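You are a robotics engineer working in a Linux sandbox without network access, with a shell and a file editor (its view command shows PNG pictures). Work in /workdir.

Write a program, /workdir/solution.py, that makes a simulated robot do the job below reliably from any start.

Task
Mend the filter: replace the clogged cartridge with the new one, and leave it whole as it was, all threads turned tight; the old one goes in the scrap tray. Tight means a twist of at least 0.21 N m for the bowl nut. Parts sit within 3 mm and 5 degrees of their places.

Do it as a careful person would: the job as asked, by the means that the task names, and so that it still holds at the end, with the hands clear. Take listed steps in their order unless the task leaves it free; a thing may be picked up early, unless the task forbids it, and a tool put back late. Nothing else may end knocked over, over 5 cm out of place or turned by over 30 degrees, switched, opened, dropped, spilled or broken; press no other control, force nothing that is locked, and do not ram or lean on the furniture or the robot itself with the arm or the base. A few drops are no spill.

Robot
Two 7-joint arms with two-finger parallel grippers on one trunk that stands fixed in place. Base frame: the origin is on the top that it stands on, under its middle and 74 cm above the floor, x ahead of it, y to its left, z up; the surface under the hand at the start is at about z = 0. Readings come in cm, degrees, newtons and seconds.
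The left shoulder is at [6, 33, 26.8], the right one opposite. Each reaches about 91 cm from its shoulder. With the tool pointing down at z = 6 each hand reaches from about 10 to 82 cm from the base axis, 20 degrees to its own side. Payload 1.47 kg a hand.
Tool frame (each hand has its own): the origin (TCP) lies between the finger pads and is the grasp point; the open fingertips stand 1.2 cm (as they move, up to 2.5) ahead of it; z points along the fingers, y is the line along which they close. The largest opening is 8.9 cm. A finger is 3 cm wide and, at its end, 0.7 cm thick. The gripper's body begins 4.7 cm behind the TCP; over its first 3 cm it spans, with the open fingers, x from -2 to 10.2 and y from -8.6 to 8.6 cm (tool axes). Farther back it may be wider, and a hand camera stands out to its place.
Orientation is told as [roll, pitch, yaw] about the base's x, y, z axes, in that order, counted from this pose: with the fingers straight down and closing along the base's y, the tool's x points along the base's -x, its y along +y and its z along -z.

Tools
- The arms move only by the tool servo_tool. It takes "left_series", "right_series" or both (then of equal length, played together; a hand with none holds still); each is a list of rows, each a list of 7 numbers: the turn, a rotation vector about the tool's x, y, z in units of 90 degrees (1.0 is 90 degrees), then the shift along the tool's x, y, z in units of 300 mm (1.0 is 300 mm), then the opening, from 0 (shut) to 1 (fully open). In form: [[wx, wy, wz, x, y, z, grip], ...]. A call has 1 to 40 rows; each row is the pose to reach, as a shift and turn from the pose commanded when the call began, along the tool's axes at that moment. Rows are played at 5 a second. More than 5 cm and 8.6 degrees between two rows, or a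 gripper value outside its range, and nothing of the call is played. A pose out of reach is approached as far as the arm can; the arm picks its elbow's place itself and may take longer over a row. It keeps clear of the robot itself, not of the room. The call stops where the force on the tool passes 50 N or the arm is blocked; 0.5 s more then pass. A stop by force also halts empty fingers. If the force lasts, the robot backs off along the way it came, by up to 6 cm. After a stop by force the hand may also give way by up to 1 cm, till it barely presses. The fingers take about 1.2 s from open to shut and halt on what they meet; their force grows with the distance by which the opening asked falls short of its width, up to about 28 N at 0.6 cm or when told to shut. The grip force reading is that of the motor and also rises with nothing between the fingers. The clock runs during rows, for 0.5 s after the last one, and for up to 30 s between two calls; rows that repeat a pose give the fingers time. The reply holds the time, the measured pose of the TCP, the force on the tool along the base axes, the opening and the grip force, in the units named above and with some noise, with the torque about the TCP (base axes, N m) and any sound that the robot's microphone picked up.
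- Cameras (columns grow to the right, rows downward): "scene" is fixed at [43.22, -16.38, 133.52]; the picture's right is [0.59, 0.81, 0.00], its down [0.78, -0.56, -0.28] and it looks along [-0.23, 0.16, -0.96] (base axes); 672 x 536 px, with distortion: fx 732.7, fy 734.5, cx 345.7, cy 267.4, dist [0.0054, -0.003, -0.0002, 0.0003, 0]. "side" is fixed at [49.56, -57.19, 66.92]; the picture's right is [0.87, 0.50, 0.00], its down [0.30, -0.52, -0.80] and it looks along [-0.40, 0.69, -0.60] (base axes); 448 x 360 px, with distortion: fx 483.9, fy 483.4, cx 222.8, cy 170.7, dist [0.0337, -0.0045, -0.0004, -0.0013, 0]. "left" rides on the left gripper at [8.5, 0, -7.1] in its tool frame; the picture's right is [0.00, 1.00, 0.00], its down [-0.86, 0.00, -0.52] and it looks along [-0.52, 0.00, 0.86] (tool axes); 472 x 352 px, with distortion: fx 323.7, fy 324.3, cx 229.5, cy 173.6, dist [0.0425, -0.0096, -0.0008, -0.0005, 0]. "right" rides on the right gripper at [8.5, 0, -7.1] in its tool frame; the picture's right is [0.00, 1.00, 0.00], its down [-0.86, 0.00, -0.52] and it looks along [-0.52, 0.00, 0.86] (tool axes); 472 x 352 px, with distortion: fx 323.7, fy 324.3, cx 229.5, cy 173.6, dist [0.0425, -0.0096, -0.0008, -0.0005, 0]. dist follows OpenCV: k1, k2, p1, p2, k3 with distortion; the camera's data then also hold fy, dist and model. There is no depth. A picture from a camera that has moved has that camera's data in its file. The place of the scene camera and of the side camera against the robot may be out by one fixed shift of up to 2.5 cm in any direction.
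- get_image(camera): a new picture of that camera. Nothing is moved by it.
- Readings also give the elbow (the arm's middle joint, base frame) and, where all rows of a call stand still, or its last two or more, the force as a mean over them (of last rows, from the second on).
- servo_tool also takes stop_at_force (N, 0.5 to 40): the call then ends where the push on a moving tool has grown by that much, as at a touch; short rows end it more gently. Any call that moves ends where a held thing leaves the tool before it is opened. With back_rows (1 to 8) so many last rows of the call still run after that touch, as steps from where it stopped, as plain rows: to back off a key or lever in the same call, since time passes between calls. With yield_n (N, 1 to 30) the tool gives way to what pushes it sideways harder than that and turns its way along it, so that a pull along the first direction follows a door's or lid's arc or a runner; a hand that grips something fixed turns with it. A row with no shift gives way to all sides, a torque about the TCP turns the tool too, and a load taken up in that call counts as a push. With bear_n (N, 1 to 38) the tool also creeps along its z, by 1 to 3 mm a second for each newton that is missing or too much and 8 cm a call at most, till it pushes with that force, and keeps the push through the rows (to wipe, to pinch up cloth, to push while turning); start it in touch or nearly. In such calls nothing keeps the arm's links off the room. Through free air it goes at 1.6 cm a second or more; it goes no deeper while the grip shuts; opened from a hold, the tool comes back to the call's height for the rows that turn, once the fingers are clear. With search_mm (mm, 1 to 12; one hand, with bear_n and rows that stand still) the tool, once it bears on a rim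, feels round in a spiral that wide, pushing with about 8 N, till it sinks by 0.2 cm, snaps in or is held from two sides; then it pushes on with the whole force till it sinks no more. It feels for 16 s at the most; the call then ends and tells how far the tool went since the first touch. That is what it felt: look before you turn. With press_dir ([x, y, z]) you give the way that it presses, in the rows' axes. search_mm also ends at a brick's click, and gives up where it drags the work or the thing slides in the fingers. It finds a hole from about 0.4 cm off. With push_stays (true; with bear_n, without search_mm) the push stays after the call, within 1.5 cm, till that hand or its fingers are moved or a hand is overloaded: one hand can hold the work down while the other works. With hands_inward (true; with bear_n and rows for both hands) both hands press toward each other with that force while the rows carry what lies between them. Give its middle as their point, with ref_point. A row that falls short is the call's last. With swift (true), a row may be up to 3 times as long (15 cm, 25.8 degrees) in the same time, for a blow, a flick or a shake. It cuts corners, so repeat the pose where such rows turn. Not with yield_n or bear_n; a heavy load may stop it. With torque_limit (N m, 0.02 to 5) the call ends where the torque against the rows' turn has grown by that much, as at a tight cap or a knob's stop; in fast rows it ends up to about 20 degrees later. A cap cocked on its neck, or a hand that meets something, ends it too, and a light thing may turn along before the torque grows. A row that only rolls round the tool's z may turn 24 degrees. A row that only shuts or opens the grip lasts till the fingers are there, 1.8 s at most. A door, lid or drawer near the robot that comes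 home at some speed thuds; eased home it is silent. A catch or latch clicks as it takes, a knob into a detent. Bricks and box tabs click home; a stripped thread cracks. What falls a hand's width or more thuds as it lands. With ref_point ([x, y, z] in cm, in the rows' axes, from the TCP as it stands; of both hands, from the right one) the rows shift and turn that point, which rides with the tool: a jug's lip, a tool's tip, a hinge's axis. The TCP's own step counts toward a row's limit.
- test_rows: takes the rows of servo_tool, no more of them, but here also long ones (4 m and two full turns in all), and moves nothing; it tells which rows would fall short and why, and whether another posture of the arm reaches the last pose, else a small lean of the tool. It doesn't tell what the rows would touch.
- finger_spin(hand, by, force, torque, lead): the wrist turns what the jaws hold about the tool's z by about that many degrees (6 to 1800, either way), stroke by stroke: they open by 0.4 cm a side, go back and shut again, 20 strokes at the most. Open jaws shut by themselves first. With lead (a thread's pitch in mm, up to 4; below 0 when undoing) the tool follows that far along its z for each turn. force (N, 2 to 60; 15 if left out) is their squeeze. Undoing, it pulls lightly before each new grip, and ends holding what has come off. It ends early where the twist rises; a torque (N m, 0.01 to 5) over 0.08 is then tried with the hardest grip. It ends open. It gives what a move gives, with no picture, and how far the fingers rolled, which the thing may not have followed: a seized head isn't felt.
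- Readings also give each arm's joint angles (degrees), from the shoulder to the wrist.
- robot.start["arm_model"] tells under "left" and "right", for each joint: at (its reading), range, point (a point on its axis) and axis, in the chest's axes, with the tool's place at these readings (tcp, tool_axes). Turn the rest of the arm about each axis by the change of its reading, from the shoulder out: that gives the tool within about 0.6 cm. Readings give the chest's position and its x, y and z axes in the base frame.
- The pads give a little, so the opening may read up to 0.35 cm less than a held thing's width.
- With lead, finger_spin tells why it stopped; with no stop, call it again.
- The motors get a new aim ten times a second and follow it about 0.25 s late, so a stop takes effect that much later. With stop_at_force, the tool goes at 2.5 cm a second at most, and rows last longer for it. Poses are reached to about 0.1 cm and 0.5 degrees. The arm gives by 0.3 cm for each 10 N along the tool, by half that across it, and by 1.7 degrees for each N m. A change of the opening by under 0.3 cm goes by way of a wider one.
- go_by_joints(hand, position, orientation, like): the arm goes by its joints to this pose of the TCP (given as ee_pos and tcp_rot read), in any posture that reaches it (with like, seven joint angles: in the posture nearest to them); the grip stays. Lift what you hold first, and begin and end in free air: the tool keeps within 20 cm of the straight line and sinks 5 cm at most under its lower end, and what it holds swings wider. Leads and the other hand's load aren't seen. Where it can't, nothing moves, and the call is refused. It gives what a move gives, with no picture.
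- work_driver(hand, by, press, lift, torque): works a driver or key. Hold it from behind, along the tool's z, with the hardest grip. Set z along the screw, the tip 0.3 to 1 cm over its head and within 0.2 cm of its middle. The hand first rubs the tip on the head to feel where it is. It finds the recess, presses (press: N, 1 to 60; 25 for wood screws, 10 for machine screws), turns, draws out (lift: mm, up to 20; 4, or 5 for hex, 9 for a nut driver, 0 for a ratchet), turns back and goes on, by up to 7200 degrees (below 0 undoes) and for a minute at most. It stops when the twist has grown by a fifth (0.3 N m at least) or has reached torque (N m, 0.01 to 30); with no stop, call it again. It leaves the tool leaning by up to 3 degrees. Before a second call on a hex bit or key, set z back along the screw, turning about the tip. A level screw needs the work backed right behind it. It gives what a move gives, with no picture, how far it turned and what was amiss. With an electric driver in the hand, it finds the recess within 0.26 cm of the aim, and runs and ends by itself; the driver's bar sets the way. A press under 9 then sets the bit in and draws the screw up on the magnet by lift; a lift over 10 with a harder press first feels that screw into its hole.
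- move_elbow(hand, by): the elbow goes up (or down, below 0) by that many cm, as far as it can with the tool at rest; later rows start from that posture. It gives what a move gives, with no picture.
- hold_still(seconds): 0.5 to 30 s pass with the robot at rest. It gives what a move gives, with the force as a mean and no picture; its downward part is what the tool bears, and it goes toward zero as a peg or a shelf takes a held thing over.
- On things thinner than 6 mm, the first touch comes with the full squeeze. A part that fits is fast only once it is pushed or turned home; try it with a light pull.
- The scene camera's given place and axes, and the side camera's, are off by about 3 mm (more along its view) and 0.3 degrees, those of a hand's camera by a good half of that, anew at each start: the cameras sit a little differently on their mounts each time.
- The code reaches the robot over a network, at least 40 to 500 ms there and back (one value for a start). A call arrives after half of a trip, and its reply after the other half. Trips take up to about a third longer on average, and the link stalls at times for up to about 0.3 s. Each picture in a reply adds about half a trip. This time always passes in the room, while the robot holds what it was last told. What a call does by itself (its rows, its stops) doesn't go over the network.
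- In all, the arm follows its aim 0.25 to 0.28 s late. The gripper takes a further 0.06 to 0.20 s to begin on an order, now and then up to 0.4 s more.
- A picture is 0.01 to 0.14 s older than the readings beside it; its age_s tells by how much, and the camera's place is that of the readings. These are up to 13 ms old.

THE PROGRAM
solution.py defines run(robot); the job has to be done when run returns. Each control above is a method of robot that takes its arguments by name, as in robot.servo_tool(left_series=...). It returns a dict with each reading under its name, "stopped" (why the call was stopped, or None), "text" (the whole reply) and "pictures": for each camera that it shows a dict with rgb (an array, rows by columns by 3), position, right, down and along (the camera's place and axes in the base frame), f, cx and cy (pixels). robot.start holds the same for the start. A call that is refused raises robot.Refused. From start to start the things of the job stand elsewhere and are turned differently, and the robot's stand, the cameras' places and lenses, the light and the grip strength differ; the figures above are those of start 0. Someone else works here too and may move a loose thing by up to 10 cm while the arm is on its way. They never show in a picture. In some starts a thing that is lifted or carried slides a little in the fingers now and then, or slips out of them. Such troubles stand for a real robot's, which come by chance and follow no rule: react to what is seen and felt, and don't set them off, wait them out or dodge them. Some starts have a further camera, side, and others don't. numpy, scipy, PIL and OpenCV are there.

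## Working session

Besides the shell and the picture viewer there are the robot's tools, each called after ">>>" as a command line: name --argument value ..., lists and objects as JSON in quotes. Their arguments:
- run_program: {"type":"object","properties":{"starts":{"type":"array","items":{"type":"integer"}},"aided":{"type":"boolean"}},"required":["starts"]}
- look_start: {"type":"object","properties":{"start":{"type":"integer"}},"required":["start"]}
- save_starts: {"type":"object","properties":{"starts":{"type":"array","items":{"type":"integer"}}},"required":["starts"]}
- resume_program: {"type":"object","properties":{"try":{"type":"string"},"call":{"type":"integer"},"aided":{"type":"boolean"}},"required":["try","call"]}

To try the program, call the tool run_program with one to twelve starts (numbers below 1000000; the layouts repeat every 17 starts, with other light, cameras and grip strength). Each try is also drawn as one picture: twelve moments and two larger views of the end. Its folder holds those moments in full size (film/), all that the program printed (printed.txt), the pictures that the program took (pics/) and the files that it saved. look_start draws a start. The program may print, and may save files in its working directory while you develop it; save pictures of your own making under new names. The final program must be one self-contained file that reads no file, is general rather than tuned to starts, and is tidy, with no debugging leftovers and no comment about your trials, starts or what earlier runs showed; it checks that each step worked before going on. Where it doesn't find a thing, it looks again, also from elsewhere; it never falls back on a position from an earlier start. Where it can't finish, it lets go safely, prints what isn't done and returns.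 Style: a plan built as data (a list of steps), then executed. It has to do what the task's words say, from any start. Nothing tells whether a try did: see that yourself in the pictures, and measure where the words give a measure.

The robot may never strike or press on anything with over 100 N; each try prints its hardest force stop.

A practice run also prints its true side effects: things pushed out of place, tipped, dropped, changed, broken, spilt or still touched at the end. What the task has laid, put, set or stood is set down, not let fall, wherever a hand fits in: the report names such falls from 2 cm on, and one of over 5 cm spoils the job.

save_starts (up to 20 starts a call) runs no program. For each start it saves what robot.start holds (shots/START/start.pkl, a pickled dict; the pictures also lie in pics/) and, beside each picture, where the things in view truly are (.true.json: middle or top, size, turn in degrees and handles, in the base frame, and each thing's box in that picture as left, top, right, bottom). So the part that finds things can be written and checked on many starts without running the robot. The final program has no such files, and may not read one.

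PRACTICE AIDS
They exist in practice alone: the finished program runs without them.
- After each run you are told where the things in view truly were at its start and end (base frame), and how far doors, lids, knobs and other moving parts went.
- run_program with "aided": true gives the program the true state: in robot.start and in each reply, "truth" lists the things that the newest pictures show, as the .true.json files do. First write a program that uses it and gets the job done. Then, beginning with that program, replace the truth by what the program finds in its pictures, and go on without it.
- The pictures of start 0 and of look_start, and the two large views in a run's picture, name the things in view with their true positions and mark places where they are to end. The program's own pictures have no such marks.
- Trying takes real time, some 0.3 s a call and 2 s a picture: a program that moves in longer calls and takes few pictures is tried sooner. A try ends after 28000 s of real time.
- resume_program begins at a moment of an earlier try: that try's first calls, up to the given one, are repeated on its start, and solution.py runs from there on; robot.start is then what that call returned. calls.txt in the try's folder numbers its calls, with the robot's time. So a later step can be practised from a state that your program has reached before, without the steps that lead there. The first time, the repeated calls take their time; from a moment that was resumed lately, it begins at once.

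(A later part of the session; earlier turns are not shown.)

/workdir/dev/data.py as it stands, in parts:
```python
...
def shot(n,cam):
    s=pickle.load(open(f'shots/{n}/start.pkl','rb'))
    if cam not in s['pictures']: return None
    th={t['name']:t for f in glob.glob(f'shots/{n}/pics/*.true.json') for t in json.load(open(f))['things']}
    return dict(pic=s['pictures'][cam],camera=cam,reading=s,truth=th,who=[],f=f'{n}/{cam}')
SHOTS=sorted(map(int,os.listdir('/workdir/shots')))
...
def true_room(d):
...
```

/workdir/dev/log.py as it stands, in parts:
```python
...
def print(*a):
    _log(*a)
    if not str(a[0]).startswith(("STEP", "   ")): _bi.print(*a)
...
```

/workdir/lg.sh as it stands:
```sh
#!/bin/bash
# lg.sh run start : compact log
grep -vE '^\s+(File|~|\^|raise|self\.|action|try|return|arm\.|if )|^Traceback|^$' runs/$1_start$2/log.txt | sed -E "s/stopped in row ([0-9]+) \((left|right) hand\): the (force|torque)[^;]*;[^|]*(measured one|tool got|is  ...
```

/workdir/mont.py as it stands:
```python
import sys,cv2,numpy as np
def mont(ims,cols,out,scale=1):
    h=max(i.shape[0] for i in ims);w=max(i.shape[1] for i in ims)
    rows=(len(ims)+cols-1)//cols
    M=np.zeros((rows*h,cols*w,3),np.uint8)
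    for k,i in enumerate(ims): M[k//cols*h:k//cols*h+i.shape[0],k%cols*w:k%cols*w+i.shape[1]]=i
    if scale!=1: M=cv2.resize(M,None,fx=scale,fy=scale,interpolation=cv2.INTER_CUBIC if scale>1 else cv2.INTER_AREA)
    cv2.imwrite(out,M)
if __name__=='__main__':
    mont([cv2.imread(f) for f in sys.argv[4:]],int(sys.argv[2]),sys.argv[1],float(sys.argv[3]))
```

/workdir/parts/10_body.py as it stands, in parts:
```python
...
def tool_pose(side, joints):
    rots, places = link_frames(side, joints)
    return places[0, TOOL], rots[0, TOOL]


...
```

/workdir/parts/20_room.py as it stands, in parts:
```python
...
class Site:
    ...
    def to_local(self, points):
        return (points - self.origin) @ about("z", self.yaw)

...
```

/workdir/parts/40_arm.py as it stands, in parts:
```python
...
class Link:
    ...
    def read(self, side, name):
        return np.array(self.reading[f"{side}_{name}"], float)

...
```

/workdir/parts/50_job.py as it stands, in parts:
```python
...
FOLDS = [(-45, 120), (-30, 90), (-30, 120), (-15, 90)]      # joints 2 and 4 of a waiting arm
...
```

View /workdir/v/all.png

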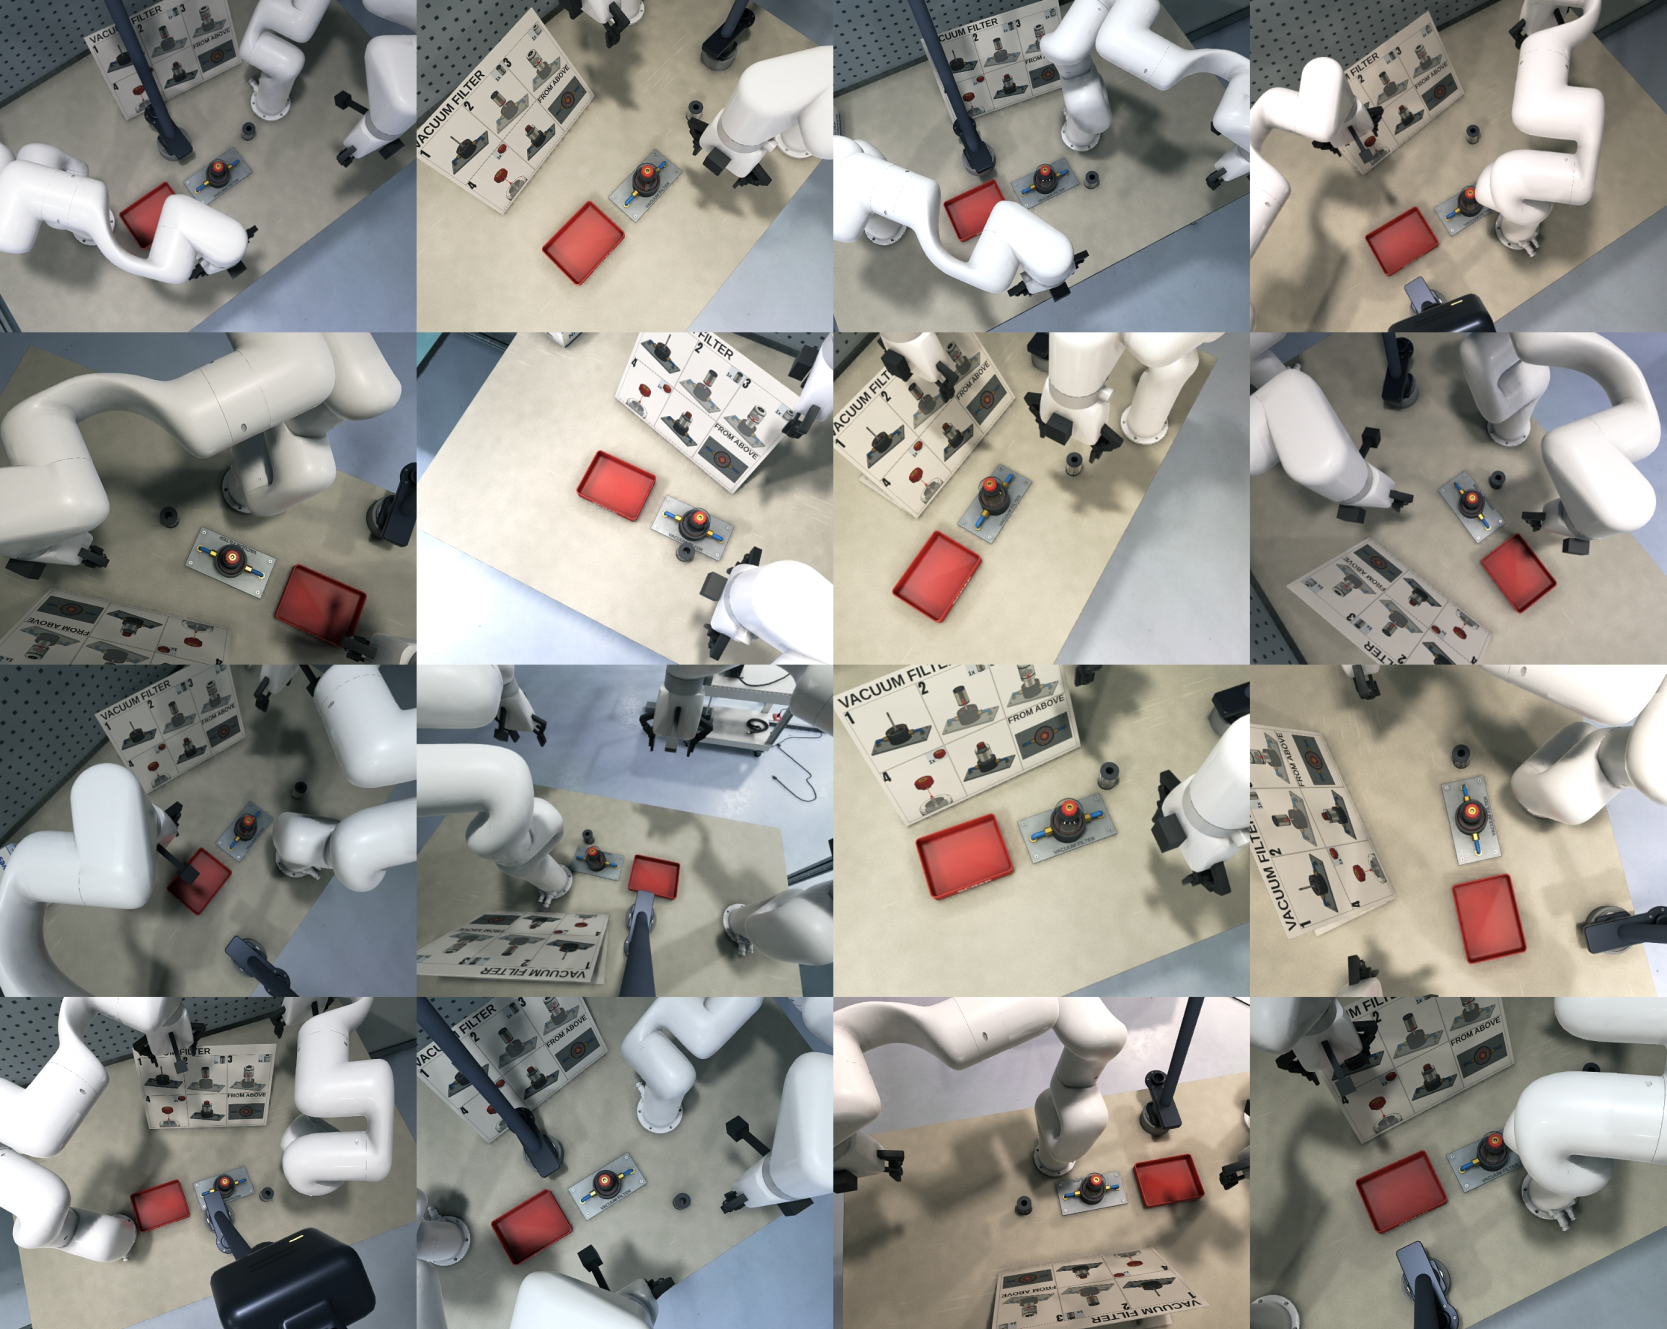

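```bash
cd /workdir && python3 - <<'E'
exec(open('dev/data.py').read())
for n in SHOTS:
    d=shot(n,'scene');room=true_room(d)
    for k in('torch','box of nitrile gloves'):
        if k in d['truth']:
            t=d['truth'][k];c=np.array(t.get('centre',t.get('top')));print(n,k,room.plate.to_local(c),t.get('size'),c)
for q2,q4 in FOLDS: print(q2,q4,tool_pose('right',[0,q2,0,q4,0,180-q2-q4,0])[0])
E
./lg.sh 019 5 | tail -22 | cut -c1-170
```

```text
11 box of nitrile gloves [-57.5  44.    3.3] [21.5, 12.2, 6.6] [68.  27.5  3.3]
12 torch [57.5 44.   2.2] [16.7, 4.4, 4.4] [ 53.  -62.5   2.2]
29 torch [57.5 44.   2.2] [16.7, 4.4, 4.4] [ 53.  -62.5   2.2]
-45 120 [ 27.67 -33.    42.88]
-30 90 [ 29.28 -33.    53.94]
-30 120 [ 37.75 -33.    37.85]
-15 90 [ 42.16 -33.    48.11]
402 573.5 servo l [44.98,11.02,13.08] [0.2,-0.1,-174.0] F[1.2,0.2,0.6] T0.0 w5.02/0.0 sf8 
403 575.1 servo l [44.99,10.99,13.08] [0.2,-0.1,-174.0] F[1.0,-0.8,0.9] T0.0 w2.95/28.0 
404 576.8 servo l [44.99,10.99,13.08] [0.3,-0.1,-176.6] F[0.3,-0.8,1.2] T0.01 w2.95/28.2 bowl n[45.0,11.0,11.2] y133 t0
405 578.5 servo l [44.99,11.0,13.08] [0.3,0.0,-179.7] F[-0.3,-1.0,0.7] T0.06 w2.95/27.7 bowl n[45.0,11.0,11.2] y130 t0
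406 580.2 servo l [44.99,11.0,13.08] [0.2,-0.1,177.2] F[-0.1,0.3,-0.2] T0.02 w2.95/28.0 bowl n[45.0,11.0,11.2] y127 t0
407 582.0 servo l [44.99,11.0,13.08] [0.1,-0.1,174.2] F[-0.8,1.6,1.3] T0.11 w2.95/28.1 bowl n[45.0,11.0,11.2] y124 t0
408 583.7 servo l [45.01,11.0,13.08] [0.1,-0.1,171.3] F[-0.5,1.5,0.5] T0.11 w2.92/27.5 bowl n[45.0,11.0,11.2] y122 t0
409 585.4 servo l [45.03,10.99,13.07] [0.0,0.0,168.4] F[2.9,-2.4,-0.4] T-0.18 w2.92/28.2 bowl n[45.0,11.0,11.2] y120 t0
410 587.1 servo l [45.03,10.98,13.07] [-0.1,0.0,165.4] F[1.0,-0.1,-0.5] T0.15 w2.92/27.9 bowl n[45.0,11.0,11.2] y118 t0
411 588.8 servo l [45.03,10.98,13.07] [-0.1,0.0,162.3] F[-0.7,0.7,1.0] T0.1 w2.92/27.8 bowl n[45.0,11.0,11.2] y115 t0
412 590.6 servo l [45.03,10.98,13.07] [-0.2,0.0,159.6] F[-0.8,0.7,1.1] T0.27 w2.92/27.8 bowl n[45.0,11.0,11.2] y112 t0
413 592.3 servo l [45.03,10.96,13.06] [-0.2,0.0,156.6] F[-0.4,0.3,1.4] T0.34 w2.92/28.3 bowl n[45.0,11.0,11.2] y110 t0
414 593.8 servo l [45.03,10.96,13.06] [-0.2,0.0,156.1] F[-0.5,-0.1,0.7] T-0.02 w4.99/0.1 
415 595.8 servo l [45.06,10.99,18.14] [-0.2,0.0,156.1] F[0.2,0.0,-0.3] T0.05 w4.99/0.1 
416 None image left 
STEP take the hands clear
417 598.6 go_by l [15.15,2.04,12.01] [10.4,-24.2,122.3] F[0.3,-0.1,0.4] T-0.01 w4.99/0.1 q[102,-1,-38,136,14,68,2] dq 4 
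418 600.0 go_by l [10.43,-1.12,24.76] [10.0,-13.2,107.0] F[1.3,-0.3,-0.5] T-0.01 w4.99/0.0 q[92,-16,-15,128,7,79,4] dq 2 
419 602.0 go_by l [6.0,1.25,37.78] [-0.2,0.0,97.5] F[0.1,-1.2,0.2] T-0.02 w4.99/0.1 q[87,-30,2,120,1,90,6] dq 3 
420 None image scene 
421 None image side 
DONE
```

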